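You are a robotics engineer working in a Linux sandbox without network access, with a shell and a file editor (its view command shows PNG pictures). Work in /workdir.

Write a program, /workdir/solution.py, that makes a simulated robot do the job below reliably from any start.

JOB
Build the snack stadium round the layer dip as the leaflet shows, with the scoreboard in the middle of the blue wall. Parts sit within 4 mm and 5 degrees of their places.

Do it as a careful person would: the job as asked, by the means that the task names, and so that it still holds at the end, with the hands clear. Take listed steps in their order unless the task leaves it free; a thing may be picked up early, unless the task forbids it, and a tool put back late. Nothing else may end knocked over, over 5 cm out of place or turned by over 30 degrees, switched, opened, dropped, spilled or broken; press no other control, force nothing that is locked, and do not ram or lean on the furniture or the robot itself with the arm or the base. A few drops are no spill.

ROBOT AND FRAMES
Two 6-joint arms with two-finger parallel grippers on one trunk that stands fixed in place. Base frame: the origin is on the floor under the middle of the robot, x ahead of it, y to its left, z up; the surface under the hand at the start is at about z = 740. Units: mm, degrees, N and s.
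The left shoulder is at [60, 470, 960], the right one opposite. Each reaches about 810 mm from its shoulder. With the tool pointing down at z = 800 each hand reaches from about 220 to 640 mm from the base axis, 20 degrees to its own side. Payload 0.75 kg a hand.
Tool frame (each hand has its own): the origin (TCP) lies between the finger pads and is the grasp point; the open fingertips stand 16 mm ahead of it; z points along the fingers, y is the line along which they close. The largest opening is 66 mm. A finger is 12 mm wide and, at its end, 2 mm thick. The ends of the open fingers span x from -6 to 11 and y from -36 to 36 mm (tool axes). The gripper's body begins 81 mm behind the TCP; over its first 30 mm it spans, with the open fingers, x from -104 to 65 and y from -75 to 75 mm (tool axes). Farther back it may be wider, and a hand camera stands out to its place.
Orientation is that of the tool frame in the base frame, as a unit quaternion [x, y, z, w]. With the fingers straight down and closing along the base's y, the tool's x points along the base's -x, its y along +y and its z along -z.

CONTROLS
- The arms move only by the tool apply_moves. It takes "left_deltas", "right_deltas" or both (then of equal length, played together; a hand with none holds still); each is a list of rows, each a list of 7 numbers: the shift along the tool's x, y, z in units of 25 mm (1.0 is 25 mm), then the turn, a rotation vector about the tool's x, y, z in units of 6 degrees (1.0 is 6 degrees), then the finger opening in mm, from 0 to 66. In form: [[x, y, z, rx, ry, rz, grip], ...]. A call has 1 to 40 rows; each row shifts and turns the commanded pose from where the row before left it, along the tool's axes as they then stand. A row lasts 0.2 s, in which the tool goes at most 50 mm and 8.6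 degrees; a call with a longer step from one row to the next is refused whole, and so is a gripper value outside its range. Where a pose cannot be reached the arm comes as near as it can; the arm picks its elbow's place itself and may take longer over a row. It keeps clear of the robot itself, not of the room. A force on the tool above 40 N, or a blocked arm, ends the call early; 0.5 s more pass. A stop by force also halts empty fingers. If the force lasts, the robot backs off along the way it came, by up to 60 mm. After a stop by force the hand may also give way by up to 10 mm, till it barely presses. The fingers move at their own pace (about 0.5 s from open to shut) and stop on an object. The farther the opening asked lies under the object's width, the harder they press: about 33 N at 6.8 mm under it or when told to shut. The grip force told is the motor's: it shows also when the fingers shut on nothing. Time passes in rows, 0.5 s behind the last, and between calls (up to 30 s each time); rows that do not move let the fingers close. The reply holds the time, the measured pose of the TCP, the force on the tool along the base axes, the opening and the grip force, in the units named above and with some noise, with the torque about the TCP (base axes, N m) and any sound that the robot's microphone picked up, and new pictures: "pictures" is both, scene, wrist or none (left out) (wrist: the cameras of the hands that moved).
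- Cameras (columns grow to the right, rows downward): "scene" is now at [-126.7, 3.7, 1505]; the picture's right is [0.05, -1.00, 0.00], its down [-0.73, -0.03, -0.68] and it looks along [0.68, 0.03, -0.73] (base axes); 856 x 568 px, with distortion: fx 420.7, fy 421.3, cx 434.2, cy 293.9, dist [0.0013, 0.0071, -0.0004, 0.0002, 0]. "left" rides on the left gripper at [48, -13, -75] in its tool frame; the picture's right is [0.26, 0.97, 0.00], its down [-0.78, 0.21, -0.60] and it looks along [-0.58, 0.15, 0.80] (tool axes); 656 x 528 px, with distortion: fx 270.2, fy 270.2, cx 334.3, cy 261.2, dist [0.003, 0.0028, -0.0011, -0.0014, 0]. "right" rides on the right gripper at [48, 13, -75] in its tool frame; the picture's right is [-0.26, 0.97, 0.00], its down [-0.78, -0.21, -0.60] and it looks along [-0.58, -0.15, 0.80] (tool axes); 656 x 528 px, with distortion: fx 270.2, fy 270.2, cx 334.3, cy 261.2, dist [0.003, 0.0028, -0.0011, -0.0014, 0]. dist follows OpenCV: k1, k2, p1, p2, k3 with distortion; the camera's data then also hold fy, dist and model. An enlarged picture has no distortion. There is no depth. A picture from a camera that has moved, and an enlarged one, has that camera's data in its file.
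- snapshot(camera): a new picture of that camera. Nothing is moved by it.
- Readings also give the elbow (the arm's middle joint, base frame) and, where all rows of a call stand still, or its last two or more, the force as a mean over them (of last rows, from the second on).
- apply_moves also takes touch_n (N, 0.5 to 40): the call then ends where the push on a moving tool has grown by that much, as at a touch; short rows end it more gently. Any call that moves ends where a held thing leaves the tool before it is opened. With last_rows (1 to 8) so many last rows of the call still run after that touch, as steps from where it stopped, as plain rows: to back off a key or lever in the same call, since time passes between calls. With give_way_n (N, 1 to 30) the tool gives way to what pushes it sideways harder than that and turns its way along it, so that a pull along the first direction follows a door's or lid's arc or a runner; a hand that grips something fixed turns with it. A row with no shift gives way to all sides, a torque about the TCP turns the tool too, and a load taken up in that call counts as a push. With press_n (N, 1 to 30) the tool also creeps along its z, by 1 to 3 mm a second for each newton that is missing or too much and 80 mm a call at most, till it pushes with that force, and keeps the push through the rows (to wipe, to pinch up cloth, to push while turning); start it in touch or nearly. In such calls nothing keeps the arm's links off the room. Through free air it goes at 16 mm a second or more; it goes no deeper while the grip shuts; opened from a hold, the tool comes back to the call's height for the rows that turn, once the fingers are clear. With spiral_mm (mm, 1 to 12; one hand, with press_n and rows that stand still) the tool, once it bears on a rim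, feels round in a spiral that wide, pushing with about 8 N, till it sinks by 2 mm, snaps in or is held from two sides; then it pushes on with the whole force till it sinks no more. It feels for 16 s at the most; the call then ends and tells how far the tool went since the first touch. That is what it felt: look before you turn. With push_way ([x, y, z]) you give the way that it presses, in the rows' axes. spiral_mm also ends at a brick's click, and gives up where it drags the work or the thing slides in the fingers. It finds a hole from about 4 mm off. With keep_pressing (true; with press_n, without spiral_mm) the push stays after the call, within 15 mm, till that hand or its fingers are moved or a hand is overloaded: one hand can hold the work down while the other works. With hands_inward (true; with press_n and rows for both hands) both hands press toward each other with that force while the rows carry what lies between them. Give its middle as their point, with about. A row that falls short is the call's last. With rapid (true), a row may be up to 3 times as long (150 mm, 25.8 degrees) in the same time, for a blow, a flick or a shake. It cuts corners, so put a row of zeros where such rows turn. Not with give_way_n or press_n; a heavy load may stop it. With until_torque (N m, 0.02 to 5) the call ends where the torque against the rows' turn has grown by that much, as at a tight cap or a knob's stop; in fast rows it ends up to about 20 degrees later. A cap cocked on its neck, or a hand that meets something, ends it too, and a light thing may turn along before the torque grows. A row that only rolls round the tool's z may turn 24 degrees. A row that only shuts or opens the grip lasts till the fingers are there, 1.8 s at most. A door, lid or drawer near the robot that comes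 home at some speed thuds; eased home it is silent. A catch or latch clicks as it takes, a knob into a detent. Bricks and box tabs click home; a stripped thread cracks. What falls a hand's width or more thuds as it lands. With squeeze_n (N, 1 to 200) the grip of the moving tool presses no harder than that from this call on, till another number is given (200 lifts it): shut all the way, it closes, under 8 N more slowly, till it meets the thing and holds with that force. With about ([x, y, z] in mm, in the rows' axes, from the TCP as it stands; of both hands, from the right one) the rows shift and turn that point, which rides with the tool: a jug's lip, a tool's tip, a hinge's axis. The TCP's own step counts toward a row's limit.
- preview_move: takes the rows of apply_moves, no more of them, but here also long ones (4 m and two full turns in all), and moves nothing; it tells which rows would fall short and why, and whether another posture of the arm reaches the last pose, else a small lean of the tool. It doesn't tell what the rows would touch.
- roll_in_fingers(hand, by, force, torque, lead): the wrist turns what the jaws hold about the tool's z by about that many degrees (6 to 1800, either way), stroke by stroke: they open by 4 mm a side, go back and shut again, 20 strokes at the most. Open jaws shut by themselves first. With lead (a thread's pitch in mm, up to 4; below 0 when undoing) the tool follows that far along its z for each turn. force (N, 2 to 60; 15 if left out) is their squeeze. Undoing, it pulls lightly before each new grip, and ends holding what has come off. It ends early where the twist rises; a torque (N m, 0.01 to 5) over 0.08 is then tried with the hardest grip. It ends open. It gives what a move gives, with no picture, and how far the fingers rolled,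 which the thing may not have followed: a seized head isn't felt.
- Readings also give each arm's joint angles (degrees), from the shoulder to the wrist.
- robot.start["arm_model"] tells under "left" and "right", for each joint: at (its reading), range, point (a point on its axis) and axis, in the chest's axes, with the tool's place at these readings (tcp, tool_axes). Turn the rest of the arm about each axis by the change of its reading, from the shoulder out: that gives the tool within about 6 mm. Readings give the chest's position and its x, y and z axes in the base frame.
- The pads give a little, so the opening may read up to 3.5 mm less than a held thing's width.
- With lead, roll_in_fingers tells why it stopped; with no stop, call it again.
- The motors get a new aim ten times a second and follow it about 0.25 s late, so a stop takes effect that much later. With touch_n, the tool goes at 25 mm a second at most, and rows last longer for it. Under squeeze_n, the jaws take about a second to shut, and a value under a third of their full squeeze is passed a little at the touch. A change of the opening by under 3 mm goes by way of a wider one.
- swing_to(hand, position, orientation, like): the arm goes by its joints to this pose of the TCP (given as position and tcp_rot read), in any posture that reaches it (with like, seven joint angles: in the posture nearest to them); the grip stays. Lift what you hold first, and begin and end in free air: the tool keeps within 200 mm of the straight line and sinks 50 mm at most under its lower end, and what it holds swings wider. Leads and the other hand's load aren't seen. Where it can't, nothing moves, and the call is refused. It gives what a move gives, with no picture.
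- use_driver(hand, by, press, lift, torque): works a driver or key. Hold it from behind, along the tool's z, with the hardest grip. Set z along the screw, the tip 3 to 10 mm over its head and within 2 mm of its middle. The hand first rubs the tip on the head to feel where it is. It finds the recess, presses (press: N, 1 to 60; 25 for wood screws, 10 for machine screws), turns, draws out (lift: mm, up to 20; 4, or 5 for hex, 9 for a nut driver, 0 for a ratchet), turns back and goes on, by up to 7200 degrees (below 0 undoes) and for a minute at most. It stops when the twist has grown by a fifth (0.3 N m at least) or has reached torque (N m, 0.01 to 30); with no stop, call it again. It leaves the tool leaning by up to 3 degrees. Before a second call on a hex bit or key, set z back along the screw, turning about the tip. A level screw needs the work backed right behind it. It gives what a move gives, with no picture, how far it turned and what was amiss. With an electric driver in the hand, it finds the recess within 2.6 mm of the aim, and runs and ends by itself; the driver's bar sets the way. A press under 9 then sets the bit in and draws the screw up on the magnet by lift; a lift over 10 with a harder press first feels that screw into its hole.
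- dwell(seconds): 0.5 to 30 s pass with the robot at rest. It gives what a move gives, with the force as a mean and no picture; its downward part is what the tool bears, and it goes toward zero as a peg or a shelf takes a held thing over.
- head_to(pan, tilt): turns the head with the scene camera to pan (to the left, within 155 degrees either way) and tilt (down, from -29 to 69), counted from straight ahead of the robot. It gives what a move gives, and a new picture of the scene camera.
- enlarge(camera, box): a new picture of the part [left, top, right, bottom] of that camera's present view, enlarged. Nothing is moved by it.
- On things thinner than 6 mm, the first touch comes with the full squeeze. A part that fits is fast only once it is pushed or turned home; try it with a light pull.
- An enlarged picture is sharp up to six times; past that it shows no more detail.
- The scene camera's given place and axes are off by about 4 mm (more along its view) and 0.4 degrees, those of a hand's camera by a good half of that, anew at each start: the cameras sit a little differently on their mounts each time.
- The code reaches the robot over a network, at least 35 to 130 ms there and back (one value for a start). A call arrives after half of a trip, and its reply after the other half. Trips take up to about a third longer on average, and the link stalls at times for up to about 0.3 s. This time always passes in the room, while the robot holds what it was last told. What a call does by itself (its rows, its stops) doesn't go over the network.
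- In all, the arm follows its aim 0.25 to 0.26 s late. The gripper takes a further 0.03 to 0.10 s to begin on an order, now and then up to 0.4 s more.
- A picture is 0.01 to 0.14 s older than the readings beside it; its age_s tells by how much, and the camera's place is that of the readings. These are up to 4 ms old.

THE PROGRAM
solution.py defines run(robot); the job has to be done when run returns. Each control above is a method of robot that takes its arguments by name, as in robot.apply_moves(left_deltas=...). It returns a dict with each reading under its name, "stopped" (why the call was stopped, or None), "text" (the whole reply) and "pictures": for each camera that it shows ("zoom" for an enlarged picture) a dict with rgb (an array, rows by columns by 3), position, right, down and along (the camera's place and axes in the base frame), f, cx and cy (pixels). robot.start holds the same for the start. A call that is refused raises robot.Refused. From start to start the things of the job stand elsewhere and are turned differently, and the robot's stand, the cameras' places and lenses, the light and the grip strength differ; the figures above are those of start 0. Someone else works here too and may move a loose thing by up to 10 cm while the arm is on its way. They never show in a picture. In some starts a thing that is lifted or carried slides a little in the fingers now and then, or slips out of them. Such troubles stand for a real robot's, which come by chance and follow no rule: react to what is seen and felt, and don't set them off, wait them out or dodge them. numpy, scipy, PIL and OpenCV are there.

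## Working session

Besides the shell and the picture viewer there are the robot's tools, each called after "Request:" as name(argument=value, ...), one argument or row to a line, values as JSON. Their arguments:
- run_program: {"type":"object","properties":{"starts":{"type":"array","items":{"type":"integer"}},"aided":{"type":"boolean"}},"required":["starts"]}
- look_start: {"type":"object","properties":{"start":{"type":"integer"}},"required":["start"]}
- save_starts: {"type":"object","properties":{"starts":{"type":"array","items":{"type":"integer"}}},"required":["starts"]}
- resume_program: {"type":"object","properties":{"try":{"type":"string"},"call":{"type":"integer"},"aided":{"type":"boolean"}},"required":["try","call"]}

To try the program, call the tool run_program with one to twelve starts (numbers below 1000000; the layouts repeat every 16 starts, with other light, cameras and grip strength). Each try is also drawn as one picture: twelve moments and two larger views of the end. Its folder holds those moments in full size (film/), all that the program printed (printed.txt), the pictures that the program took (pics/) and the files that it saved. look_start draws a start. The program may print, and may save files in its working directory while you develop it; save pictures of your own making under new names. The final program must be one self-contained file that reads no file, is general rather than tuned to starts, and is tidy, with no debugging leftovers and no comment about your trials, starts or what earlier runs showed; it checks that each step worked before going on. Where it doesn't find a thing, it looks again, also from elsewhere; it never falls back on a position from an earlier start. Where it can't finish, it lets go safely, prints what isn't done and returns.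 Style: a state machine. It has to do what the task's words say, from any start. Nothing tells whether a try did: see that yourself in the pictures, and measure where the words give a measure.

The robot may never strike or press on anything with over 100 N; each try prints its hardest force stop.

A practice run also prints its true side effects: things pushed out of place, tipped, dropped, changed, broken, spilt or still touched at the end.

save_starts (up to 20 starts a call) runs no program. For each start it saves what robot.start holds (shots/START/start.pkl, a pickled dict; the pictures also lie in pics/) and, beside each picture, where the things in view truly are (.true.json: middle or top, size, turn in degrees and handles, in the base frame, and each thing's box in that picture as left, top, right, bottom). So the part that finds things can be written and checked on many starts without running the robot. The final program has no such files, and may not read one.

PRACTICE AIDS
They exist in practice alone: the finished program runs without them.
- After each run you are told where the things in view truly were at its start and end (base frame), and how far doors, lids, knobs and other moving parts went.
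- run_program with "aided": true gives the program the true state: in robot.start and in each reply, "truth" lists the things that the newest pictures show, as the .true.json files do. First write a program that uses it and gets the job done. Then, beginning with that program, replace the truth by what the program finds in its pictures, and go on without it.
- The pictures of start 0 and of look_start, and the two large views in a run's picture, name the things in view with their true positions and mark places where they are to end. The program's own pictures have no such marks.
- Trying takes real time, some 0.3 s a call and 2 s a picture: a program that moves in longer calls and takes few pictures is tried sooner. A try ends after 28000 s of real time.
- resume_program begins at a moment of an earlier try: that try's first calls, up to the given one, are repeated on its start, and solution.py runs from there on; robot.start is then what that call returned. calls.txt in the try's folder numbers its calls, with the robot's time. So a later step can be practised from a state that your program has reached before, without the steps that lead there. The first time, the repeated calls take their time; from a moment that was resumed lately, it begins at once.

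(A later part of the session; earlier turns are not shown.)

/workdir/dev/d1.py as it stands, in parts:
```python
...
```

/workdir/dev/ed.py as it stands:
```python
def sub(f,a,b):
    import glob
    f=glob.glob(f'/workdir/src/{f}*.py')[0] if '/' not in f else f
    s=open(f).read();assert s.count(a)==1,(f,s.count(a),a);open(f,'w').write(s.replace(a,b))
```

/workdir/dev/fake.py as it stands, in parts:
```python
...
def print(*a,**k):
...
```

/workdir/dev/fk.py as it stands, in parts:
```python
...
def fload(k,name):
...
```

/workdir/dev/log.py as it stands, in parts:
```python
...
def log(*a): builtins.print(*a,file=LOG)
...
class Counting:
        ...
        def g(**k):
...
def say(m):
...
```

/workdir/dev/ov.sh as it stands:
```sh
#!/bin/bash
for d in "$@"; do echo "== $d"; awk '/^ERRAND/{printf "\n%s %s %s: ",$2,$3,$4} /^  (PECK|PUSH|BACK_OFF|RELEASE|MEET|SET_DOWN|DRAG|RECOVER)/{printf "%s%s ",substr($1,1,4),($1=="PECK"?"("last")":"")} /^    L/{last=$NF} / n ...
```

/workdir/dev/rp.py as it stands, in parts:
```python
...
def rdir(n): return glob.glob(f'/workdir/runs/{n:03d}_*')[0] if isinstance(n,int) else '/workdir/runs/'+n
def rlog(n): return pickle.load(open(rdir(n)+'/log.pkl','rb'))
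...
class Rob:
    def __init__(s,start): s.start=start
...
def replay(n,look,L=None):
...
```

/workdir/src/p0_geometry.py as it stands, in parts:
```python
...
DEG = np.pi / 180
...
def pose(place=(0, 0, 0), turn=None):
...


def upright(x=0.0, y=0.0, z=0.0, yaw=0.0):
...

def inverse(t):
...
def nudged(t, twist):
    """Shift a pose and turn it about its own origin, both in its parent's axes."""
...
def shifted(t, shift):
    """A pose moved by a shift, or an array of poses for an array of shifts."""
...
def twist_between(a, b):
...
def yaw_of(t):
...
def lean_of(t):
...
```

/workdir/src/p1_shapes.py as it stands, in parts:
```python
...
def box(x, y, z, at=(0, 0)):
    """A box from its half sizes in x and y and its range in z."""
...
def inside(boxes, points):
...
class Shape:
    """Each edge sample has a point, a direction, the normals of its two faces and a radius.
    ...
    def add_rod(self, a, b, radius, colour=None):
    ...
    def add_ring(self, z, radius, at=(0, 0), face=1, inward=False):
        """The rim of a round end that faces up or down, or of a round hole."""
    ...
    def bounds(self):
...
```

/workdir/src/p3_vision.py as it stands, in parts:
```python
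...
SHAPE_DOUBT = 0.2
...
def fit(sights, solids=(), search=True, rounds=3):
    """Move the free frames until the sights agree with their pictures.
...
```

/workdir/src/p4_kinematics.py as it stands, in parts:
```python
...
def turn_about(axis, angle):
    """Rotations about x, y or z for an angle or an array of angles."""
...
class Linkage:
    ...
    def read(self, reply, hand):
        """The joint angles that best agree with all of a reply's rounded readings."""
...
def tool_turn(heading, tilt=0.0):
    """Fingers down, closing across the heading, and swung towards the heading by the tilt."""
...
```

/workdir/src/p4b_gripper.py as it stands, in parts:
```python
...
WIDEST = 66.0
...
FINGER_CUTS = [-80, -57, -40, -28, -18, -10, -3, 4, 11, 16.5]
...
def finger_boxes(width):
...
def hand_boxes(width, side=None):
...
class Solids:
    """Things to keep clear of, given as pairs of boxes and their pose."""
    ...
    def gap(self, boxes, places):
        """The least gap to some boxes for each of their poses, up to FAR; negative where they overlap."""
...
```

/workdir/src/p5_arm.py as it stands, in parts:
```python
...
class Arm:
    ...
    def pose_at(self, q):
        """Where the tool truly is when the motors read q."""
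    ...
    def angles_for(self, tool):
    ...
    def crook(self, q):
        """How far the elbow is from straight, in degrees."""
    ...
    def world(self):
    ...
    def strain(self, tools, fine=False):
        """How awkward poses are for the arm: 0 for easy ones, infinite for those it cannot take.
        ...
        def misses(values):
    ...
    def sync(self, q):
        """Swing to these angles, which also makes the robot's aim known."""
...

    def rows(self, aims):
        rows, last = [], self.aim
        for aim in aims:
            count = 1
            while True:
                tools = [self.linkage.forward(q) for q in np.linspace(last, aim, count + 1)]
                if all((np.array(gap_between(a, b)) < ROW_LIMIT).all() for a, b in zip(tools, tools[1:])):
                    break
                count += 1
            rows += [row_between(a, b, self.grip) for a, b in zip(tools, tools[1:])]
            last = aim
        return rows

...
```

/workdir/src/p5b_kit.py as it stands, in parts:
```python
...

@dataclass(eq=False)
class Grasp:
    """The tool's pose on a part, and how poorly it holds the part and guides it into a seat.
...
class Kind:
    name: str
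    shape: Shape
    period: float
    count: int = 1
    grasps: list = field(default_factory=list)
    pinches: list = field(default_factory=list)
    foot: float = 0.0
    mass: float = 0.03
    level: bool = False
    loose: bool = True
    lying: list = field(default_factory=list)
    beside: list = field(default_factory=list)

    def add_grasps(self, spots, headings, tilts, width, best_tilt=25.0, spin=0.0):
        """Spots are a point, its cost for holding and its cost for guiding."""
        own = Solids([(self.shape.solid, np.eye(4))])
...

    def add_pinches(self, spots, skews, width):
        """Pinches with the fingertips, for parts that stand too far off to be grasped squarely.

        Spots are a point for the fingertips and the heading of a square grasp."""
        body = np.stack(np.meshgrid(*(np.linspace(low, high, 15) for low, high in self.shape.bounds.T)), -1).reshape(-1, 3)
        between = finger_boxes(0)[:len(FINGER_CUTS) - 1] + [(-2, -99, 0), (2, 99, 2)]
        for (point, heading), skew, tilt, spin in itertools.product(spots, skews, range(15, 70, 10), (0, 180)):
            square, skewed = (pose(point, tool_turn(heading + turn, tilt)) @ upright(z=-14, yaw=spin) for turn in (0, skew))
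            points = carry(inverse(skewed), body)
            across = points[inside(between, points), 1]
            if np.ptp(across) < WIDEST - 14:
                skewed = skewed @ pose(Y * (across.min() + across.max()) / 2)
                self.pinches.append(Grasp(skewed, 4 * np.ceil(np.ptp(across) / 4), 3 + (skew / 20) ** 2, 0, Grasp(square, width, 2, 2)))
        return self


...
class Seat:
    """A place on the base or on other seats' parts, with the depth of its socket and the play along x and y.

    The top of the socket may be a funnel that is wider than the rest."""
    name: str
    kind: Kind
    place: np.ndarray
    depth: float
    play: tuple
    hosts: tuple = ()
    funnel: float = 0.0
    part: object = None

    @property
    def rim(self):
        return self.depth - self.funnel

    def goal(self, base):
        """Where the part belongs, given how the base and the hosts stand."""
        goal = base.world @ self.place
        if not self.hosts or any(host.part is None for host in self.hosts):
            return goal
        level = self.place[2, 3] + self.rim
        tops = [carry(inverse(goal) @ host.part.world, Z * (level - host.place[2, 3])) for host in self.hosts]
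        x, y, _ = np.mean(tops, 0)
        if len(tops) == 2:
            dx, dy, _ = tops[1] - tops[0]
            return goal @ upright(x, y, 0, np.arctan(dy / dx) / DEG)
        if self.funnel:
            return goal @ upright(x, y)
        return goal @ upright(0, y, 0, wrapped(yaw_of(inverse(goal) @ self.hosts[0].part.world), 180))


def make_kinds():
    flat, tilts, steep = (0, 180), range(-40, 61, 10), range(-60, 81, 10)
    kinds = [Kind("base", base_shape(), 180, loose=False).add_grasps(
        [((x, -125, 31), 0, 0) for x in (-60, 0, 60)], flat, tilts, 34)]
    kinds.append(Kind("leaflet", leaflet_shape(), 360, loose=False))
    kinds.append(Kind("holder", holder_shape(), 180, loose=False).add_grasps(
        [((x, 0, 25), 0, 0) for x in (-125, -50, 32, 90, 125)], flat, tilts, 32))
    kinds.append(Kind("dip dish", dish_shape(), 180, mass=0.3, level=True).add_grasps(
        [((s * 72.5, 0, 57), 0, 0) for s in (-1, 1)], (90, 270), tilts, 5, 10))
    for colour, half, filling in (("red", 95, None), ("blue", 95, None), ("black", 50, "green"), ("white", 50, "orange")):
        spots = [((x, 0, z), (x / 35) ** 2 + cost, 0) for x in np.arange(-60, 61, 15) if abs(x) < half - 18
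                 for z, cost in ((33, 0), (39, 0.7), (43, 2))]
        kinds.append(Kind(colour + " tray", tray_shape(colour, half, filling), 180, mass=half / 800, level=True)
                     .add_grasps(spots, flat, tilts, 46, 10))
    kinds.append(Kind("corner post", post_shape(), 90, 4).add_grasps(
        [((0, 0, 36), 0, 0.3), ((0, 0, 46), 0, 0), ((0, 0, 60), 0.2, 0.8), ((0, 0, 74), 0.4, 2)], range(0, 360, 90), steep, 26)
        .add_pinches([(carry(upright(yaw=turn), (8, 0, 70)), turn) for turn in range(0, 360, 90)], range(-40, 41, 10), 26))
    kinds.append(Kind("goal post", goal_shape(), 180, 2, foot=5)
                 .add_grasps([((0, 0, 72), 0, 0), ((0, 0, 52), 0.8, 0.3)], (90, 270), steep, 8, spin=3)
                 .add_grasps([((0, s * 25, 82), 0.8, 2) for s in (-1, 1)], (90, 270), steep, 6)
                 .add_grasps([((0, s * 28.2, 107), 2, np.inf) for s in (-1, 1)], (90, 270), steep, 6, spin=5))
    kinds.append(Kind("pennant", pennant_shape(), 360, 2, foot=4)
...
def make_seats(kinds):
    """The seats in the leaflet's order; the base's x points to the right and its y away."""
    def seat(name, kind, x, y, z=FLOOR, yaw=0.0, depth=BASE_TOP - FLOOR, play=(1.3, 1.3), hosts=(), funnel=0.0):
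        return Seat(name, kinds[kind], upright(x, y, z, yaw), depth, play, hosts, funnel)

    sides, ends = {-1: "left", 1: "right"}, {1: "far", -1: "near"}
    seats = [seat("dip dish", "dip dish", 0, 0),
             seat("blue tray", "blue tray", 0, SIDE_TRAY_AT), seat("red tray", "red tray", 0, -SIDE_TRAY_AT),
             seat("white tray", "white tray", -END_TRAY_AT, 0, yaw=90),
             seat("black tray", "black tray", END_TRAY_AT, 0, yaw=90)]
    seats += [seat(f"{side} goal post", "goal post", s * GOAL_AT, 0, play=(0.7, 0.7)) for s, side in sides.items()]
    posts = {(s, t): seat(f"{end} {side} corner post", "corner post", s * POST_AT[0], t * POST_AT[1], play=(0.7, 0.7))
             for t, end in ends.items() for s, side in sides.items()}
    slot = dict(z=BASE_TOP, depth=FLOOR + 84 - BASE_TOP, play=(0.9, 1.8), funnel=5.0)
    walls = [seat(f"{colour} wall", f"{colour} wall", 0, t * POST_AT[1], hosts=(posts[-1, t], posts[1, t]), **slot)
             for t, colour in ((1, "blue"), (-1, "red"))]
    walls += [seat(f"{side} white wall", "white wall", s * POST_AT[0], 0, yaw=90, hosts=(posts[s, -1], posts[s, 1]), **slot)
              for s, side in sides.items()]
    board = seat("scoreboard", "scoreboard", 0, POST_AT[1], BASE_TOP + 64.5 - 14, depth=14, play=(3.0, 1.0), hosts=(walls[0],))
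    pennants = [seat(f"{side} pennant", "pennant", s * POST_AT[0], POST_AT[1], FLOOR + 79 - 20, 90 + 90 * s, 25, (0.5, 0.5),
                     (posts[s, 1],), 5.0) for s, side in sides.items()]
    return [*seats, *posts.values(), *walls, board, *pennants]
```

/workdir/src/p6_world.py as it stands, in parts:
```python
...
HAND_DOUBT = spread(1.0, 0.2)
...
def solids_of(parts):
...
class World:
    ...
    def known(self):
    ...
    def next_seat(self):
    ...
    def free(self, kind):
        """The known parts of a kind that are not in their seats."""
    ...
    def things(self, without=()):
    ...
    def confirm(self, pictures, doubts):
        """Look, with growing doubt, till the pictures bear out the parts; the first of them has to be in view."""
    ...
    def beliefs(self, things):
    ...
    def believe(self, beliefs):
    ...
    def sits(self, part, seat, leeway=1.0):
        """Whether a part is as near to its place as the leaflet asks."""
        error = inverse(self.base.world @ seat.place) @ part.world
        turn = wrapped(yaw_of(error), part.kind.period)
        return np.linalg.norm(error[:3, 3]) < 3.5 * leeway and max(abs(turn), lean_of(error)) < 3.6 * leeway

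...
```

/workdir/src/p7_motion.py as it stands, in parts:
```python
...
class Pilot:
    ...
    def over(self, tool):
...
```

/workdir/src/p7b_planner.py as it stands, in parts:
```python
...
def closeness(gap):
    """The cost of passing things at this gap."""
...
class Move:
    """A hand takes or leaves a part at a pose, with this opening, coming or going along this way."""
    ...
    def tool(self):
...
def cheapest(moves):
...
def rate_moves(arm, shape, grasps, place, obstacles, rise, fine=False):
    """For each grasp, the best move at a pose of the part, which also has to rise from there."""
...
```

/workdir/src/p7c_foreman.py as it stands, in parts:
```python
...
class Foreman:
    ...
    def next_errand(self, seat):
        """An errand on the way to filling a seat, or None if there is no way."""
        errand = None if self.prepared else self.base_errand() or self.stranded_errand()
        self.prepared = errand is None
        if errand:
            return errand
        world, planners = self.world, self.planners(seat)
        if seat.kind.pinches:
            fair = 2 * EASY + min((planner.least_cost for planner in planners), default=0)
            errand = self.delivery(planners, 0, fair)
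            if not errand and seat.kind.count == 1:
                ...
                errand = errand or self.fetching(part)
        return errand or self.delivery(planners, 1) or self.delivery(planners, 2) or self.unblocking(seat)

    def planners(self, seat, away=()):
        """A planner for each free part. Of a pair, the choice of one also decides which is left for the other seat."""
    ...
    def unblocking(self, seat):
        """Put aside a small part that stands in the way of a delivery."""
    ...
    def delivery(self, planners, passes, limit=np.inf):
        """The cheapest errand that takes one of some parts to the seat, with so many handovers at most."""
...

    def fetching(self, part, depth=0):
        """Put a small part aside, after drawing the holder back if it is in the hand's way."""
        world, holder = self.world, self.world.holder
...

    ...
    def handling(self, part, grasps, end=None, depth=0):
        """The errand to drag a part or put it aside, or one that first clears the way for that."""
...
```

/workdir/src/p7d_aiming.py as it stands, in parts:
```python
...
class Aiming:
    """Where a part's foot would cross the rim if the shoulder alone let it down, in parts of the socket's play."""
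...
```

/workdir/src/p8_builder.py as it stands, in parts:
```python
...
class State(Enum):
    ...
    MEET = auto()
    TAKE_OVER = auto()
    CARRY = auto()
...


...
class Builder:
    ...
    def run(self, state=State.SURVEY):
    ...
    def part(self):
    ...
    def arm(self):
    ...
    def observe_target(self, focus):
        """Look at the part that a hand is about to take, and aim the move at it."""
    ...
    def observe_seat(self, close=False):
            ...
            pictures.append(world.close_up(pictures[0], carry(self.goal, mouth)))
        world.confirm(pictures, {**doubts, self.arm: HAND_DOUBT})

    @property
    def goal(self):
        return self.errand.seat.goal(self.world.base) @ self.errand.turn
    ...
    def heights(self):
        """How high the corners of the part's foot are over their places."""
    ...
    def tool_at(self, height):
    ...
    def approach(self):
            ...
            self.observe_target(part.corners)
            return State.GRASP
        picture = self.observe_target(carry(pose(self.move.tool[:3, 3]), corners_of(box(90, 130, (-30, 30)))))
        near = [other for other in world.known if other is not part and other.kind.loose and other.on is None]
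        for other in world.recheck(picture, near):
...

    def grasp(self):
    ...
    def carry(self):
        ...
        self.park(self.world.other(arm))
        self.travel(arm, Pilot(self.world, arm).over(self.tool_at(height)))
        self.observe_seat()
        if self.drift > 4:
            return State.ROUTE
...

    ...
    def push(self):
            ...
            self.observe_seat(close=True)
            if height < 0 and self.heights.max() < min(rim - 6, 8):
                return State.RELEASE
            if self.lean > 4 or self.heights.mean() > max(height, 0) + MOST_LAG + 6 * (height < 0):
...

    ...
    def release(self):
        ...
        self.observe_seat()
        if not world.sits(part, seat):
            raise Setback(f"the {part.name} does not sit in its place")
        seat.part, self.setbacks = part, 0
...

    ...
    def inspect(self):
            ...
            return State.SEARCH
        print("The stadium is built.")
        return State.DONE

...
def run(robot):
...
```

```bash
cd /workdir/dev; export OMP_NUM_THREADS=1; grep -n "SHAPE_DOUBT =" ../src/*.py; head -12 ../src/p0*.py; cat > e.py <<'E'
from ed import sub
sub('p3_','''        value = np.concatenate([f.value for f in frames])
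        blur''','''        swelling = block_diag(*(s.swelling for s in live))
        jacobian = np.hstack([jacobian, swelling])
        value = np.concatenate([*(f.value for f in frames), np.zeros(len(live))])
        blur''')
sub('p3_','''        self.blur = np.hypot(1, SHAPE_DOUBT * np.linalg.norm(self.gradient, axis=1))[:, None]
''','''        scale = np.linalg.norm(self.gradient, axis=1)[:, None]
        self.blur, self.swelling = np.hypot(1, SHAPE_DOUBT * scale), SIZE_DOUBT * scale * ~self.crease[:, None]
''')
sub('p3_','SHAPE_DOUBT =','SIZE_DOUBT = 0.15\nSHAPE_DOUBT =')
sub('p0','from scipy.optimize','from scipy.linalg import block_diag\nfrom scipy.optimize')
E
python3 e.py
cat > t.py <<'E'
from rp import *
import re,lib,functools
GL=fit.__globals__
K=make_kinds();World.__init__.__globals__['make_kinds']=lambda:K
def mk(half,top):
        shape = Shape("yellow", [box(half, half, (0, top))], step=1.5)
        shape.add_rod((0, 0, top), (0, 0, 75), 4.0)
        shape.add_rod((0, -25, 77.7), (0, 25, 77.7), 3.0)
        for s in (-1, 1):
            shape.add_rod((0, s * 28.2, 81), (0, s * 28.2, 124.7), 3.0)
            shape.add_ring(124.7, 3.0, at=(0, s * 28.2))
        return shape
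V=[(5.9,32,1e-6),(6.0,32,1e-6),(6.1,32,1e-6),(6.2,32,1e-6),(6.1,33,1e-6),(6.0,32,.15),(6.0,33,.15),(6.0,34,.15),(6.0,32,.4)];SH={v:mk(*v[:2]) for v in V};R=[];A=[]
for s in (17,18,21,23,24,25,26,27,28):
    d=f'021_start{s}';txt=open(rdir(d)+'/log.txt').read();L=rlog(d);LK={l['n']:l for l in L['looks']};seen=set()
    for m in re.finditer(r'L(\d+) x\d \S+ goal post[^\n]*\n  PECK[^\n]*\n[^\n]*\n[^\n]*\n  BACK_OFF',txt):
        n=int(m.group(1));n0=max(k for k in LK if k<n and LK[k]['state'] in('LIFT','TAKE_OVER'))
        if n0 in seen: continue
        seen.add(n0)
        B,P,D=replay(d,n,L);W=B.world;part=next(iter(D));arm=part.on;b=W.beliefs(D);i=W.parts.index(part);an=LK[n0]['S']['holds'][i][0];out=[];ag=[]
        q=arm.q;qc=LK[n+1]['S']['arms'][arm.hand=='right']['q']
        for v in V:
            W.believe(b);part.anchor=an;part.shape=SH[v];GL['SIZE_DOUBT']=v[2]
            try: W.confirm(P,D);T=inverse(W.base.world)@arm.pose_at(qc)@part.place;out.append([carry(T,part.sole)[:,2].min()-21,T[1,3]]);ag.append(np.mean([x.agreement for x in W.sights if x.shape is part.shape and x.count>20]))
            except Setback: out.append([np.nan]*2);ag.append(np.nan)
        T=inverse(W.base.world)@arm.pose_at(qc)@an
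        R.append(out);A.append(ag);print(s,n,arm.hand[0],'t%.0f'%np.degrees(np.arcsin(-part.grasp.tool[2,0])),'anchor z%.1f y%.1f'%(T[2,3]-21,T[1,3]),'z',np.array(out)[:,0].round(1),'y',np.array(out)[:,1].round(1))
print(np.nanmean(R,0).T,np.nanstd(R,0).T,np.nanmean(A,0)*100,sep='\n')
E
timeout 550 python3 t.py; grep -h "^==" o1 o2
```

```text
../src/p3_vision.py:97:SHAPE_DOUBT = 0.2
"""Builds the snack stadium with two arms, guided by the head and hand cameras."""

import copy
import itertools
from dataclasses import dataclass, field, replace
from enum import Enum, auto

import cv2
import numpy as np
from scipy.optimize import least_squares
from scipy.spatial.transform import Rotation

17 83 l t20 anchor z-1.7 y5.7 z [ 1.   0.5 -0.1 -0.8 -0.9  0.1 -0.7 -1.6 -0.4] y [1.7 2.3 2.8 3.4 3.4 2.6 3.2 3.7 3.1]
18 86 l t20 anchor z-2.8 y4.1 z [ 0.6  0.2 -0.4 -1.2 -1.4 -0.7 -1.6 -2.5 -1.1] y [1.9 2.4 2.9 3.6 3.6 3.2 3.8 4.4 3.6]
18 117 r t60 anchor z-0.1 y2.8 z [ 1.1  1.   0.8  0.6 -0.4  1.2 -0.  -1.6  1.3] y [0.5 0.8 1.3 1.6 2.8 0.5 2.1 4.5 0.2]
21 83 r t60 anchor z-0.9 y3.9 z [ 1.3  1.   1.  -0.9 -0.3  1.4  0.  -1.5  1.4] y [1.4 2.2 2.9 5.  4.1 1.4 3.2 5.5 1.4]
23 80 r t20 anchor z-0.8 y1.6 z [ 0.8  0.1 -0.7 -1.6 -1.4 -0.2 -0.8 -1.6 -0.2] y [0.  0.7 1.4 2.1 1.8 0.9 1.3 1.9 1. ]
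24 87 r t60 anchor z-0.4 y2.8 z [ 1.3  1.   0.8  0.6 -0.4  1.2 -0.1 -1.5  1.2] y [1.  1.6 2.  2.4 3.6 1.2 2.8 4.8 1. ]
25 72 l t20 anchor z-0.8 y3.8 z [ 1.5  0.8  0.2 -0.7 -0.4  0.4 -0.2 -1.   0.2] y [1.6 2.1 2.7 3.4 3.1 2.6 2.9 3.5 2.7]
25 105 r t20 anchor z0.0 y1.7 z [ 1.6  0.9  0.  -0.6 -0.9  0.8 -0.1 -0.7  1. ] y [0.8 1.4 2.1 2.6 2.7 1.4 2.  2.3 1.3]
26 77 l t20 anchor z-0.7 y3.5 z [ 1.4  0.8  0.2 -0.5 -0.7  0.6 -0.3 -1.1  0.5] y [1.2 1.8 2.3 3.  3.  2.  2.6 3.2 2.1]
26 101 r t60 anchor z-1.7 y4.1 z [ 1.1  0.8 -0.2 -0.7 -0.7  1.1 -0.3 -1.8  1.1] y [2.  2.4 7.7 9.3 4.6 1.9 4.  6.  2. ]
27 78 l t20 anchor z-1.1 y4.5 z [ 1.4  0.7 -0.1 -0.8 -1.   0.1 -0.7 -1.6 -0.1] y [1.3 1.9 2.6 3.2 3.2 2.4 3.  3.6 2.6]
28 112 r t30 anchor z0.9 y6.9 z [ 2.   1.4  0.9  0.4 -0.5  1.3 -0.1 -1.4  1.2] y [2.  2.6 3.2 3.8 4.3 2.8 4.  5.  2.9]
[[ 1.26  0.76  0.19 -0.52 -0.74  0.61 -0.41 -1.5   0.52]
 [ 1.29  1.85  2.83  3.61  3.34  1.91  2.9   4.03  1.99]]
[[0.35 0.36 0.53 0.67 0.36 0.62 0.46 0.43 0.77]
 [0.6  0.6  1.58 1.91 0.74 0.79 0.79 1.19 0.99]]
[89.37 91.51 91.3  90.62 93.15 90.38 90.65 90.52 90.25]
== 4 seats 18 sim 928 calls 393 pics 427 cpu 130
== 11 seats 18 sim 941 calls 395 pics 428 cpu 74
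== 6 seats 18 sim 818 calls 350 pics 391 cpu 79
== 8 seats 18 sim 957 calls 402 pics 440 cpu 104
== 14 seats 18 sim 914 calls 373 pics 411 cpu 109
== 15 seats 3 sim 381 calls 165 pics 138 cpu 30
== 5 seats 18 sim 910 calls 389 pics 428 cpu 69
== 7 seats 18 sim 901 calls 376 pics 413 cpu 110
```

```bash
cd /workdir/dev; export OMP_NUM_THREADS=1; python3 - <<'E'
s=open('t.py').read()
s=s[:s.index('V=[')]
s+='''
V=[(5.9,32,1e-6),(6.0,32,1e-6),(6.0,33,1e-6),(6.1,33,1e-6),(6.0,33,.15),(6.0,32.5,1e-6)];SH={v:mk(*v[:2]) for v in V};R=[]
for s in (17,18,19,21,23,24,25,26,27,28):
    d=f'021_start{s}';txt=open(rdir(d)+'/log.txt').read();L=rlog(d);LK={l['n']:l for l in L['looks']}
    for m in re.finditer(r'L(\\d+) x\\d \\S+ goal post[^\\n]*\\n  PECK[^\\n]*\\n[^\\n]*h(\\S+) a\\S+\\n',txt):
        n=int(m.group(1));ok=float(m.group(2))<-1.5
        B,P,D=replay(d,n,L);W=B.world;part=next(iter(D));arm=part.on;b=W.beliefs(D);an=part.anchor;out=[]
        for v in V:
            W.believe(b);part.anchor=an;part.shape=SH[v];GL['SIZE_DOUBT']=v[2]
            try:
                W.confirm(P,D);seat=min(W.seats[5:7],key=lambda t:np.linalg.norm(t.goal(W.base)[:3,3]-part.world[:3,3]));g=seat.goal(W.base)
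                fl=abs(yaw_of(inverse(g)@part.world))>90;A=Aiming(part,seat,g@upright(yaw=180*fl));c=(A.misses.reshape(-1,2)*.7).mean(0)*(-1 if fl else 1)
                out.append([*c,np.mean([x.agreement for x in W.sights if x.shape is part.shape and x.count>20])])
            except Setback: out.append([np.nan]*3)
        R.append((s,n,arm.hand[0],round(np.degrees(np.arcsin(-part.grasp.tool[2,0]))),ok,np.array(out)))
pickle.dump(R,open('R.pkl','wb'))
for r in sorted(R,key=lambda r:(r[4],r[3]>45,r[2])): print(*r[:5],'x',r[5][0,0].round(1),'y',r[5][:,1].round(1))
print(np.nanmean([r[5][:,2] for r in R],0)*100)
'''
open('t.py','w').write(s)
E
timeout 570 python3 t.py
```

```text
17 83 l 20 False x -0.2 y [0.  0.6 1.4 2.2 1.5 1. ]
18 86 l 20 False x -0.3 y [-0.   0.6  1.4  2.1  1.6  1. ]
18 90 l 20 False x 0.3 y [0.4 0.9 1.6 2.3 1.8 1.3]
18 93 l 20 False x 0.9 y [-0.   0.7  1.4  2.   1.6  1. ]
19 67 l 20 False x -0.1 y [0.5 1.1 2.  2.7 2.  1.6]
25 72 l 20 False x 0.0 y [0.4 1.  1.7 2.3 1.7 1.4]
25 77 l 20 False x -0.1 y [0.3 1.  1.6 2.2 1.5 1.2]
25 80 l 20 False x -0.2 y [0.1 0.8 1.4 2.  1.4 1.1]
25 83 l 20 False x 0.9 y [0.3 1.  1.6 2.2 1.7 1.3]
25 86 l 20 False x -0.7 y [0.5 1.2 1.8 2.4 2.  1.5]
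25 89 l 20 False x 0.2 y [0.7 1.5 1.5 2.2 1.3 1.5]
25 92 l 20 False x 0.2 y [-1.1 -0.4 -0.2  0.5  0.  -0.3]
26 77 l 20 False x -0.2 y [0.1 0.8 1.7 2.4 1.4 1.2]
26 81 l 20 False x 0.4 y [0.1 0.9 1.9 2.5 1.6 1.4]
26 84 l 20 False x 0.5 y [-0.1  0.6  1.3  2.   1.1  1. ]
27 78 l 20 False x 0.2 y [-0.5  0.3  1.   1.7  0.7  0.7]
27 82 l 20 False x 0.0 y [-0.5  0.2  1.   1.7  0.8  0.6]
27 85 l 20 False x -0.0 y [-0.1  0.6  1.4  2.1  1.3  1. ]
23 80 r 20 False x -0.4 y [0.2 1.  1.7 2.4 1.8 1.3]
25 105 r 20 False x 0.1 y [0.4 1.2 2.1 2.9 2.  1.9]
28 112 r 30 False x 0.1 y [0.1 0.7 2.1 2.8 2.  1.4]
28 117 r 30 False x 0.2 y [0.3 1.  2.4 3.  2.1 1.7]
18 117 r 60 False x 0.3 y [-0.5 -0.2  1.9  2.3  1.3  0.6]
21 83 r 60 False x -0.4 y [0.4 0.9 2.7 3.3 2.3 1.9]
21 87 r 60 False x -0.1 y [0.2 1.  2.5 3.2 2.1 1.6]
21 92 r 60 False x 0.2 y [-0.2  0.3  2.2  2.9  1.6  1.3]
21 96 r 60 False x -1.0 y [0.5 1.3 3.1 3.6 2.9 2.1]
21 105 r 60 False x -0.3 y [-1.1 -0.5  1.4  2.   0.7  0.5]
24 87 r 60 False x 0.3 y [0.1 0.8 2.5 3.1 2.2 1.6]
24 91 r 60 False x -0.0 y [-0.8 -0.1  2.   2.5  1.5  1. ]
24 94 r 60 False x -0.3 y [1.4 2.1 3.6 4.7 3.3 2.9]
24 97 r 60 False x 0.8 y [0.5 1.1 3.  3.4 2.7 1.9]
24 100 r 60 False x -0.9 y [1.2 1.8 3.8 4.2 3.4 2.7]
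24 103 r 60 False x 0.1 y [0.6 1.2 3.2 3.8 2.8 2. ]
24 108 r 60 False x -0.3 y [0.2 0.9 2.6 3.2 2.5 1.7]
24 113 r 60 False x 0.2 y [0.1 0.7 2.3 3.  2.  1.4]
24 116 r 60 False x 0.3 y [-1.3 -0.7  1.4  1.8  1.2  0.3]
24 119 r 60 False x 0.9 y [-0.2  0.4  2.4  2.9  2.2  1.2]
26 101 r 60 False x 0.3 y [1.4 1.6 3.6 4.3 3.7 2.7]
26 105 r 60 False x -0.3 y [1.1 1.7 3.4 3.9 3.  2.2]
26 108 r 60 False x 0.1 y [0.4 1.  2.8 3.4 2.1 1.9]
26 117 r 60 False x -0.5 y [0.3 0.7 3.4 3.4 3.2 2.3]
26 120 r 60 False x -0.4 y [1.7 3.1 3.1 4.  1.2 2.9]
26 123 r 60 False x -0.0 y [-0.3  0.3  2.3  3.   1.8  1.2]
26 129 r 60 False x 0.1 y [1.7 2.4 4.3 4.9 4.3 3.3]
26 134 r 60 False x -0.1 y [-0.7  1.5  1.5  2.6 -0.2  1. ]
17 86 l 20 True x -0.0 y [-0.2  0.6  1.3  2.1  1.5  0.9]
17 95 l 30 True x -0.1 y [-0.3  0.2  1.2  1.8  0.8  0.8]
18 102 l 30 True x 0.8 y [-0.5 -0.2  0.6  1.   0.1  0.6]
21 69 l 20 True x 0.2 y [0.1 0.9 1.7 2.4 1.4 1.3]
23 67 l 20 True x -0.3 y [-0.1  1.   1.7  2.6  1.6  1.4]
24 74 l 20 True x 0.1 y [-0.1  0.4  1.   1.6  0.9  0.7]
26 87 l 20 True x -0.7 y [-0.   0.6  1.3  1.9  1.2  1. ]
28 92 l 20 True x -0.5 y [-0.5  0.2  0.9  1.5  1.   0.7]
23 85 r 20 True x -0.1 y [-0.1  0.3  0.9  1.6  1.   0.6]
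25 108 r 20 True x -0.4 y [-0.6  0.1  0.8  1.7  0.6  0.7]
27 100 r 20 True x 0.2 y [-0.4  0.4  1.2  1.8  0.9  0.8]
28 120 r 30 True x 1.1 y [0.1 0.8 2.1 2.8 2.1 1.5]
18 120 r 60 True x 0.1 y [-1.7 -1.3  0.9  1.2 -0.1 -0.3]
19 81 r 60 True x 0.5 y [-0.2  0.4  1.9  2.4  1.4  1.1]
24 124 r 60 True x -0.6 y [-0.9 -0.3  1.6  2.1  1.1  0.6]
[89.18 90.88 90.05 90.7  89.93 90.3 ]
```

```bash
cd /workdir/dev; export OMP_NUM_THREADS=1; cat > e.py <<'E'
from ed import sub
sub('p3_','''        swelling = block_diag(*(s.swelling for s in live))
        jacobian = np.hstack([jacobian, swelling])
        value = np.concatenate([*(f.value for f in frames), np.zeros(len(live))])
        blur''','''        value = np.concatenate([f.value for f in frames])
        blur''')
sub('p3_','''        scale = np.linalg.norm(self.gradient, axis=1)[:, None]
        self.blur, self.swelling = np.hypot(1, SHAPE_DOUBT * scale), SIZE_DOUBT * scale * ~self.crease[:, None]
''','''        self.blur = np.hypot(1, SHAPE_DOUBT * np.linalg.norm(self.gradient, axis=1))[:, None]
''')
sub('p3_','SIZE_DOUBT = 0.15\n','')
sub('p0','from scipy.linalg import block_diag\n','')
sub('p2','box(5.9, 5.9, (0, 32))','box(6, 6, (0, 32.4))')
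sub('p2','shape.add_rod((0, 0, 32), ','shape.add_rod((0, 0, 32.4), ')
E
python3 e.py; cat > t.py <<'E'
from fk import *
B=fload(15,'white tray');W=B.world
for p in W.known[:8]: print(p.name,p.world[:3,3].round(),round(yaw_of(p.world),1))
seat=W.next_seat
P=B.foreman.planners(seat)[0];part=P.part
for arm in W.arms:
    mv=rate_moves(arm,part.shape,part.kind.grasps,part.world,P.obstacles,part.rise)
    print(arm.hand,'takes',sum(m.arm is not None for m in mv),'puts',np.isfinite(P.finish[arm]).sum())
    for m,f in sorted(zip(mv,P.finish[arm]),key=lambda e:e[0].cost)[:4]:
        if m.arm: print('  take',say(m),f)
    for m in sorted(P.puts[arm],key=lambda e:e.cost)[:2]:
        if m.arm: print('  put',say(m))
arm=W.arms[1]
for g in part.kind.grasps:
    T=part.world@g.tool;st=max(arm.strain(T),arm.strain(shifted(T,Z*35)))
    if np.isfinite(st) and g.tool[2,3]==39: print(say(Move(0,arm,g,part.world,50,Z)),round(float(st),1),round(arm.crook(arm.angles_for(T))),[(p.name,round(float(gp),1)) for p in W.known if p is not part and (gp:=Solids(solids_of([p])).gap(hand_boxes(52,arm.side),T)[0])<8])
E
python3 t.py | head -60
```

```text
base [486. -14. 740.] -94.3
leaflet [ 731. -268.  740.] -91.9
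holder [474. 238. 740.] 178.0
dip dish [486. -14. 749.] 85.7
red tray [402.  -8. 749.] 85.7
blue tray [570. -21. 749.] 85.7
black tray [ 664. -387.  740.] 75.6
white tray [ 664. -259.  740.] 101.8
left takes 0 puts 258
  put l(-30,0,43|h-0 t20 o16v)0.8
  put l(30,0,43|h180 t20 o16v)0.8
right takes 0 puts 0
```

View /workdir/shots/15/pics/000_scene.png

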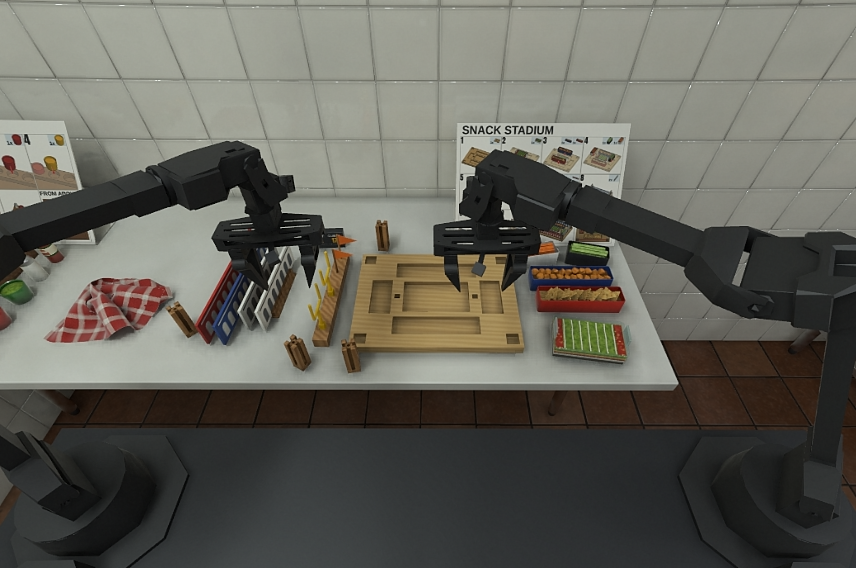

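```bash
cd /workdir/dev; export OMP_NUM_THREADS=1; sed -n 14,96p ../src/p0*.py | grep -A4 "^def nudged\|^def twist_between\|^def shifted\|^def gap_between"; grep -n "def tray_shape" -A14 ../src/p2*.py; cat > e.py <<'E'
from ed import sub
sub('p5b','''    pinches: list = field(default_factory=list)
''','''    pinches: list = field(default_factory=list)
    tugs: list = field(default_factory=list)
''')
sub('p5b','''    def add_pinches(self, spots, skews, width):
        """Pinches with the fingertips, for parts that stand too far off to be grasped squarely.

        Spots are a point for the fingertips and the heading of a square grasp."""
        body = np.stack(np.meshgrid(*(np.linspace(low, high, 15) for low, high in self.shape.bounds.T)), -1).reshape(-1, 3)
        between = finger_boxes(0)[:len(FINGER_CUTS) - 1] + [(-2, -99, 0), (2, 99, 2)]
        for (point, heading), skew, tilt, spin in itertools.product(spots, skews, range(15, 70, 10), (0, 180)):
            square, skewed = (pose(point, tool_turn(heading + turn, tilt)) @ upright(z=-14, yaw=spin) for turn in (0, skew))
            points = carry(inverse(skewed), body)
            across = points[inside(between, points), 1]
            if np.ptp(across) < WIDEST - 14:
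                skewed = skewed @ pose(Y * (across.min() + across.max()) / 2)
                self.pinches.append(Grasp(skewed, 4 * np.ceil(np.ptp(across) / 4), 3 + (skew / 20) ** 2, 0, Grasp(square, width, 2, 2)))
        return self
''','''    def skewed(self, tool, cost, squared):
        """A list of the skew grasp that is centred on what lies between the fingers; empty if that is too wide."""
        body = np.stack(np.meshgrid(*(np.linspace(low, high, 15) for low, high in self.shape.bounds.T)), -1).reshape(-1, 3)
        between = finger_boxes(0)[:len(FINGER_CUTS) - 1] + [(-2, -99, 0), (2, 99, 2)]
        points = carry(inverse(tool), body)
        across = points[inside(between, points), 1]
        grasp = Grasp(tool @ pose(Y * (across.min() + across.max()) / 2), 4 * np.ceil(np.ptp(across) / 4), cost, 0, squared)
        return [grasp] * bool(grasp.width <= WIDEST - 14)

    def add_pinches(self, spots, skews, width):
        """Pinches with the fingertips, for parts that stand too far off to be grasped squarely.

        Spots are a point for the fingertips and the heading of a square grasp."""
        for (point, heading), skew, tilt, spin in itertools.product(spots, skews, range(15, 70, 10), (0, 180)):
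            square, tool = (pose(point, tool_turn(heading + turn, tilt)) @ upright(z=-14, yaw=spin) for turn in (0, skew))
            self.pinches += self.skewed(tool, 3 + (skew / 20) ** 2, Grasp(square, width, 2, 2))
        return self

    def add_tugs(self, points, width):
        """Grasps that lean across the part; they reach farther, but only serve to drag it."""
        for point, heading, tilt, lean in itertools.product(points, (0, 180), (-20, 0, 20), range(-20, 21, 5)):
            square, tool = (pose(point, turn_about(0, turn * DEG) @ tool_turn(heading, tilt)) for turn in (0, lean))
            self.tugs += self.skewed(tool, (lean / 10) ** 2 + (point[0] / 30) ** 2, Grasp(square, width, 0, 0))
        return self
''')
sub('p5b','''.add_grasps(spots, flat, tilts, 46, 10))''','''.add_grasps(spots, flat, tilts, 46, 10).add_tugs([(x, 0, 42) for x in (-25, 0, 25)], 46))''')
sub('p7c','''or self.delivery(planners, 2) or self.unblocking(seat)''','''or self.delivery(planners, 2) or self.tugging(seat) or self.unblocking(seat)''')
sub('p7c','''    def fetching(self, part, depth=0):''','''    def tugging(self, seat):
        """Draw a tray nearer that stands too far off to be lifted."""
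        world = self.world
        part = next((part for part in world.free(seat.kind) if part.kind.tugs and part.on is None and part.shifts < 3), None)
        if part is None:
            return None
        others, obstacles, rated = Solids(world.things([part])), world.obstacles([part]), []
        for shift in TUGS:
            way = shifted(part.world, np.outer(np.linspace(0, 1, 9), shift))
            gaps = others.gap(part.shape.solid, way)
            if gaps.min() > min(4, gaps[0] - 0.5):
                takes = [move for arm in world.arms for move in rate_moves(arm, part.shape, part.kind.grasps, way[-1], obstacles, part.rise)]
                rated.append((min(cheapest(takes).cost, 100) + closeness(gaps[-1] / 2), way[-1]))
        errands = (self.handling(part, part.kind.tugs, end) for _, end in sorted(rated, key=lambda entry: entry[0]))
        return next(filter(None, errands), None)

    def fetching(self, part, depth=0):''')
sub('p7c','''SITE = ''','''TUGS = [turn_about(2, heading * DEG) @ X * pull for pull in (90, 70, 45) for heading in (180, 200, 160, 220, 140)]
SITE = ''')
# re-sync
sub('p5_','''    def rows(self, aims):''','''    def refresh(self):
        """Tell the robot the aim anew, for its own sum of the rows creeps away from it."""
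        self.sync(self.aim)

    def rows(self, aims):''')
sub('p8','''            return State.GRASP
        picture = self.observe_target(''','''            return State.GRASP
        arm.refresh()
        picture = self.observe_target(''')
sub('p8','''.over(self.tool_at(height)))
''','''.over(self.tool_at(height)))
        arm.refresh()
''')
# hosts
sub('p5b','''    def goal(self, base):''','''    def restrain(self):
        """Keep what is believed about the seated part within what its socket allows."""
        part, period = self.part, self.kind.period
        true = self.place @ upright(yaw=period * round(yaw_of(inverse(self.place) @ part.place) / period))
        part.place = nudged(true, np.clip(twist_between(true, part.place), -SEATED_RANGE, SEATED_RANGE))

    def goal(self, base):''')
sub('p5b','''@dataclass(eq=False)
class Grasp:''','''SEATED_RANGE = np.r_[1.5, 1.5, 2.0, np.array([1.2, 1.2, 3.0]) * DEG]


@dataclass(eq=False)
class Grasp:''')
sub('p8','''        world.confirm(pictures, {**doubts, self.arm: HAND_DOUBT})
''','''        world.confirm(pictures, {**doubts, self.arm: HAND_DOUBT})
        for host in seat.hosts:
            host.restrain()
''')
sub('p8','''            if height < 0 and self.heights.max() < min(rim - 6, 8):
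''','''            if height < 0 and self.heights.max() < (2.0 if height > -4 else min(rim - 6, 8)):
''')
sub('p5b','''depth=14, play=(3.0, 1.0), hosts=(walls[0],))''','''depth=14, play=(1.8, 1.0), hosts=(walls[0],))
    board.slack = 2.3''')
sub('p5b','''    part: object = None

    @property
    def rim''','''    slack: float = 3.5
    part: object = None

    @property
    def rim''')
sub('p5b','''    The top of the socket may be a funnel that is wider than the rest."""''','''    The top of the socket may be a funnel that is wider than the rest. The slack is how far off along x the part may end."""''')
sub('p6','''        return np.linalg.norm(error[:3, 3]) < 3.5 * leeway and max(abs(turn), lean_of(error)) < 3.6 * leeway''','''        return max(np.linalg.norm(error[:3, 3] / (seat.slack, 3.5, 3.5)), abs(turn) / 3.6, lean_of(error) / 3.6) < leeway''')
sub('p8','''        if not world.sits(part, seat):
''','''        if not world.sits(part, seat, 1 + 0.04 * self.setbacks):
''')
sub('p8','''        print("The stadium is built.")
''','''        if not doubtful:
            print("The stadium is built.")
''')
E
python3 e.py; cat > t.py <<'E'
from fk import *
t=time.time();make_kinds();print(time.time()-t)
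B=fload(15,'white tray');W=B.world;print(len(W.next_seat.kind.tugs))
B.run(State.CHOOSE)
E
UPTO=goal python3 t.py | head -60;  grep -h "^==" o1 o2
```

```text
def nudged(t, twist):
    """Shift a pose and turn it about its own origin, both in its parent's axes."""
    return pose(t[:3, 3] + twist[:3], rotation(twist[3:]) @ t[:3, :3])


def shifted(t, shift):
    """A pose moved by a shift, or an array of poses for an array of shifts."""
    result = np.broadcast_to(t, np.shape(shift)[:-1] + (4, 4)).copy()
    result[..., :3, 3] += shift
    return result
--
def twist_between(a, b):
    return np.r_[b[:3, 3] - a[:3, 3], rotation_vector(b[:3, :3] @ a[:3, :3].T)]


def gap_between(a, b):
    """Distance in mm and angle in degrees from one pose to another."""
    twist = twist_between(a, b)
    return np.linalg.norm(twist[:3]), np.linalg.norm(twist[3:]) / DEG

59:def tray_shape(colour, half, filling=None):
60-    shape = Shape(colour, [box(half, 23, (0, 40.4))], radius=1.0, corner=4.0)
61-    shape.badge = filling and ((0, 0, 41), filling)
62-    for axis, s in itertools.product((X, Y), (-1, 1)):
63-        inner, along = np.array([half - 1.6, 21.4, 0]), X + Y - axis
64-        middle, run = s * axis * inner + 40.4 * Z, along * (inner - 3)
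65-        shape.add_edge(middle - run, middle + run, Z, -s * axis, kind=HORIZON)
66-    return shape
67-
68-
69-def goal_shape():
70-    shape = Shape("yellow", [box(6, 6, (0, 32.4))], step=1.5)
71-    shape.add_rod((0, 0, 32.4), (0, 0, 75), 4.0)
72-    shape.add_rod((0, -25, 77.7), (0, 25, 77.7), 3.0)
73-    for s in (-1, 1):
8.20544958114624
126

    10 white tray[ 664. -259.]->drag[-85. -31.   0.] [4s] r(0,3,41|h180 t-19 o14v)3.1 pinch 
    39 white tray[ 579. -290.]->white tray [12s] r(-15,0,33|h180 t-30 o16v)14.0  [0s] l(30,0,39|h180 t40 o16z)13.6  [0s] l(30,0,39|h180 t40 o16v)1.9  
   117 black tray[ 664. -387.]->black tray [1s] r(-15,0,39|h-0 t30 o16z)2.7  [0s] r(-15,0,39|h-0 t30 o10v)1.5  
   156 goal post[393. 243.]->left goal post [8s] l(0,25,82|h-90 t20 o16z)3.5  == 4 seats 18 sim 928 calls 393 pics 427 cpu 130
== 11 seats 18 sim 941 calls 395 pics 428 cpu 74
== 6 seats 18 sim 818 calls 350 pics 391 cpu 79
== 8 seats 18 sim 957 calls 402 pics 440 cpu 104
== 9 seats 18 sim 976 calls 408 pics 440 cpu 125
== 14 seats 18 sim 914 calls 373 pics 411 cpu 109
== 15 seats 3 sim 381 calls 165 pics 138 cpu 30
== 5 seats 18 sim 910 calls 389 pics 428 cpu 69
== 7 seats 18 sim 901 calls 376 pics 413 cpu 110
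== 0 seats 18 sim 980 calls 411 pics 442 cpu 92
== 1 seats 18 sim 933 calls 391 pics 420 cpu 103
== 2 seats 10 sim 645 calls 282 pics 274 cpu 116
```

```bash
ps aux | grep -E "fk.py|python" | grep -v grep; cd /workdir/dev; grep "^==" o1 o2; cat var.py | head -30; wc -l ../src/*.py
```

```text
o1:== 4 seats 18 sim 928 calls 393 pics 427 cpu 130
o1:== 11 seats 18 sim 941 calls 395 pics 428 cpu 74
o1:== 6 seats 18 sim 818 calls 350 pics 391 cpu 79
o1:== 8 seats 18 sim 957 calls 402 pics 440 cpu 104
o1:== 9 seats 18 sim 976 calls 408 pics 440 cpu 125
o2:== 14 seats 18 sim 914 calls 373 pics 411 cpu 109
o2:== 15 seats 3 sim 381 calls 165 pics 138 cpu 30
o2:== 5 seats 18 sim 910 calls 389 pics 428 cpu 69
o2:== 7 seats 18 sim 901 calls 376 pics 413 cpu 110
o2:== 0 seats 18 sim 980 calls 411 pics 442 cpu 92
o2:== 1 seats 18 sim 933 calls 391 pics 420 cpu 103
o2:== 2 seats 10 sim 645 calls 282 pics 274 cpu 116
G.stop=lambda B,name:name in('choose','recover','back_off') and (B.setbacks>=6 or time.time()-G.t0>5400)
    96 ../src/p0_geometry.py
   119 ../src/p1_shapes.py
   131 ../src/p2_parts.py
   297 ../src/p3_vision.py
    92 ../src/p3b_search.py
    98 ../src/p4_kinematics.py
    95 ../src/p4b_gripper.py
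   282 ../src/p5_arm.py
   191 ../src/p5b_kit.py
   392 ../src/p6_world.py
   105 ../src/p7_motion.py
   177 ../src/p7b_planner.py
   244 ../src/p7c_foreman.py
    39 ../src/p7d_aiming.py
   579 ../src/p8_builder.py
  2937 total
```

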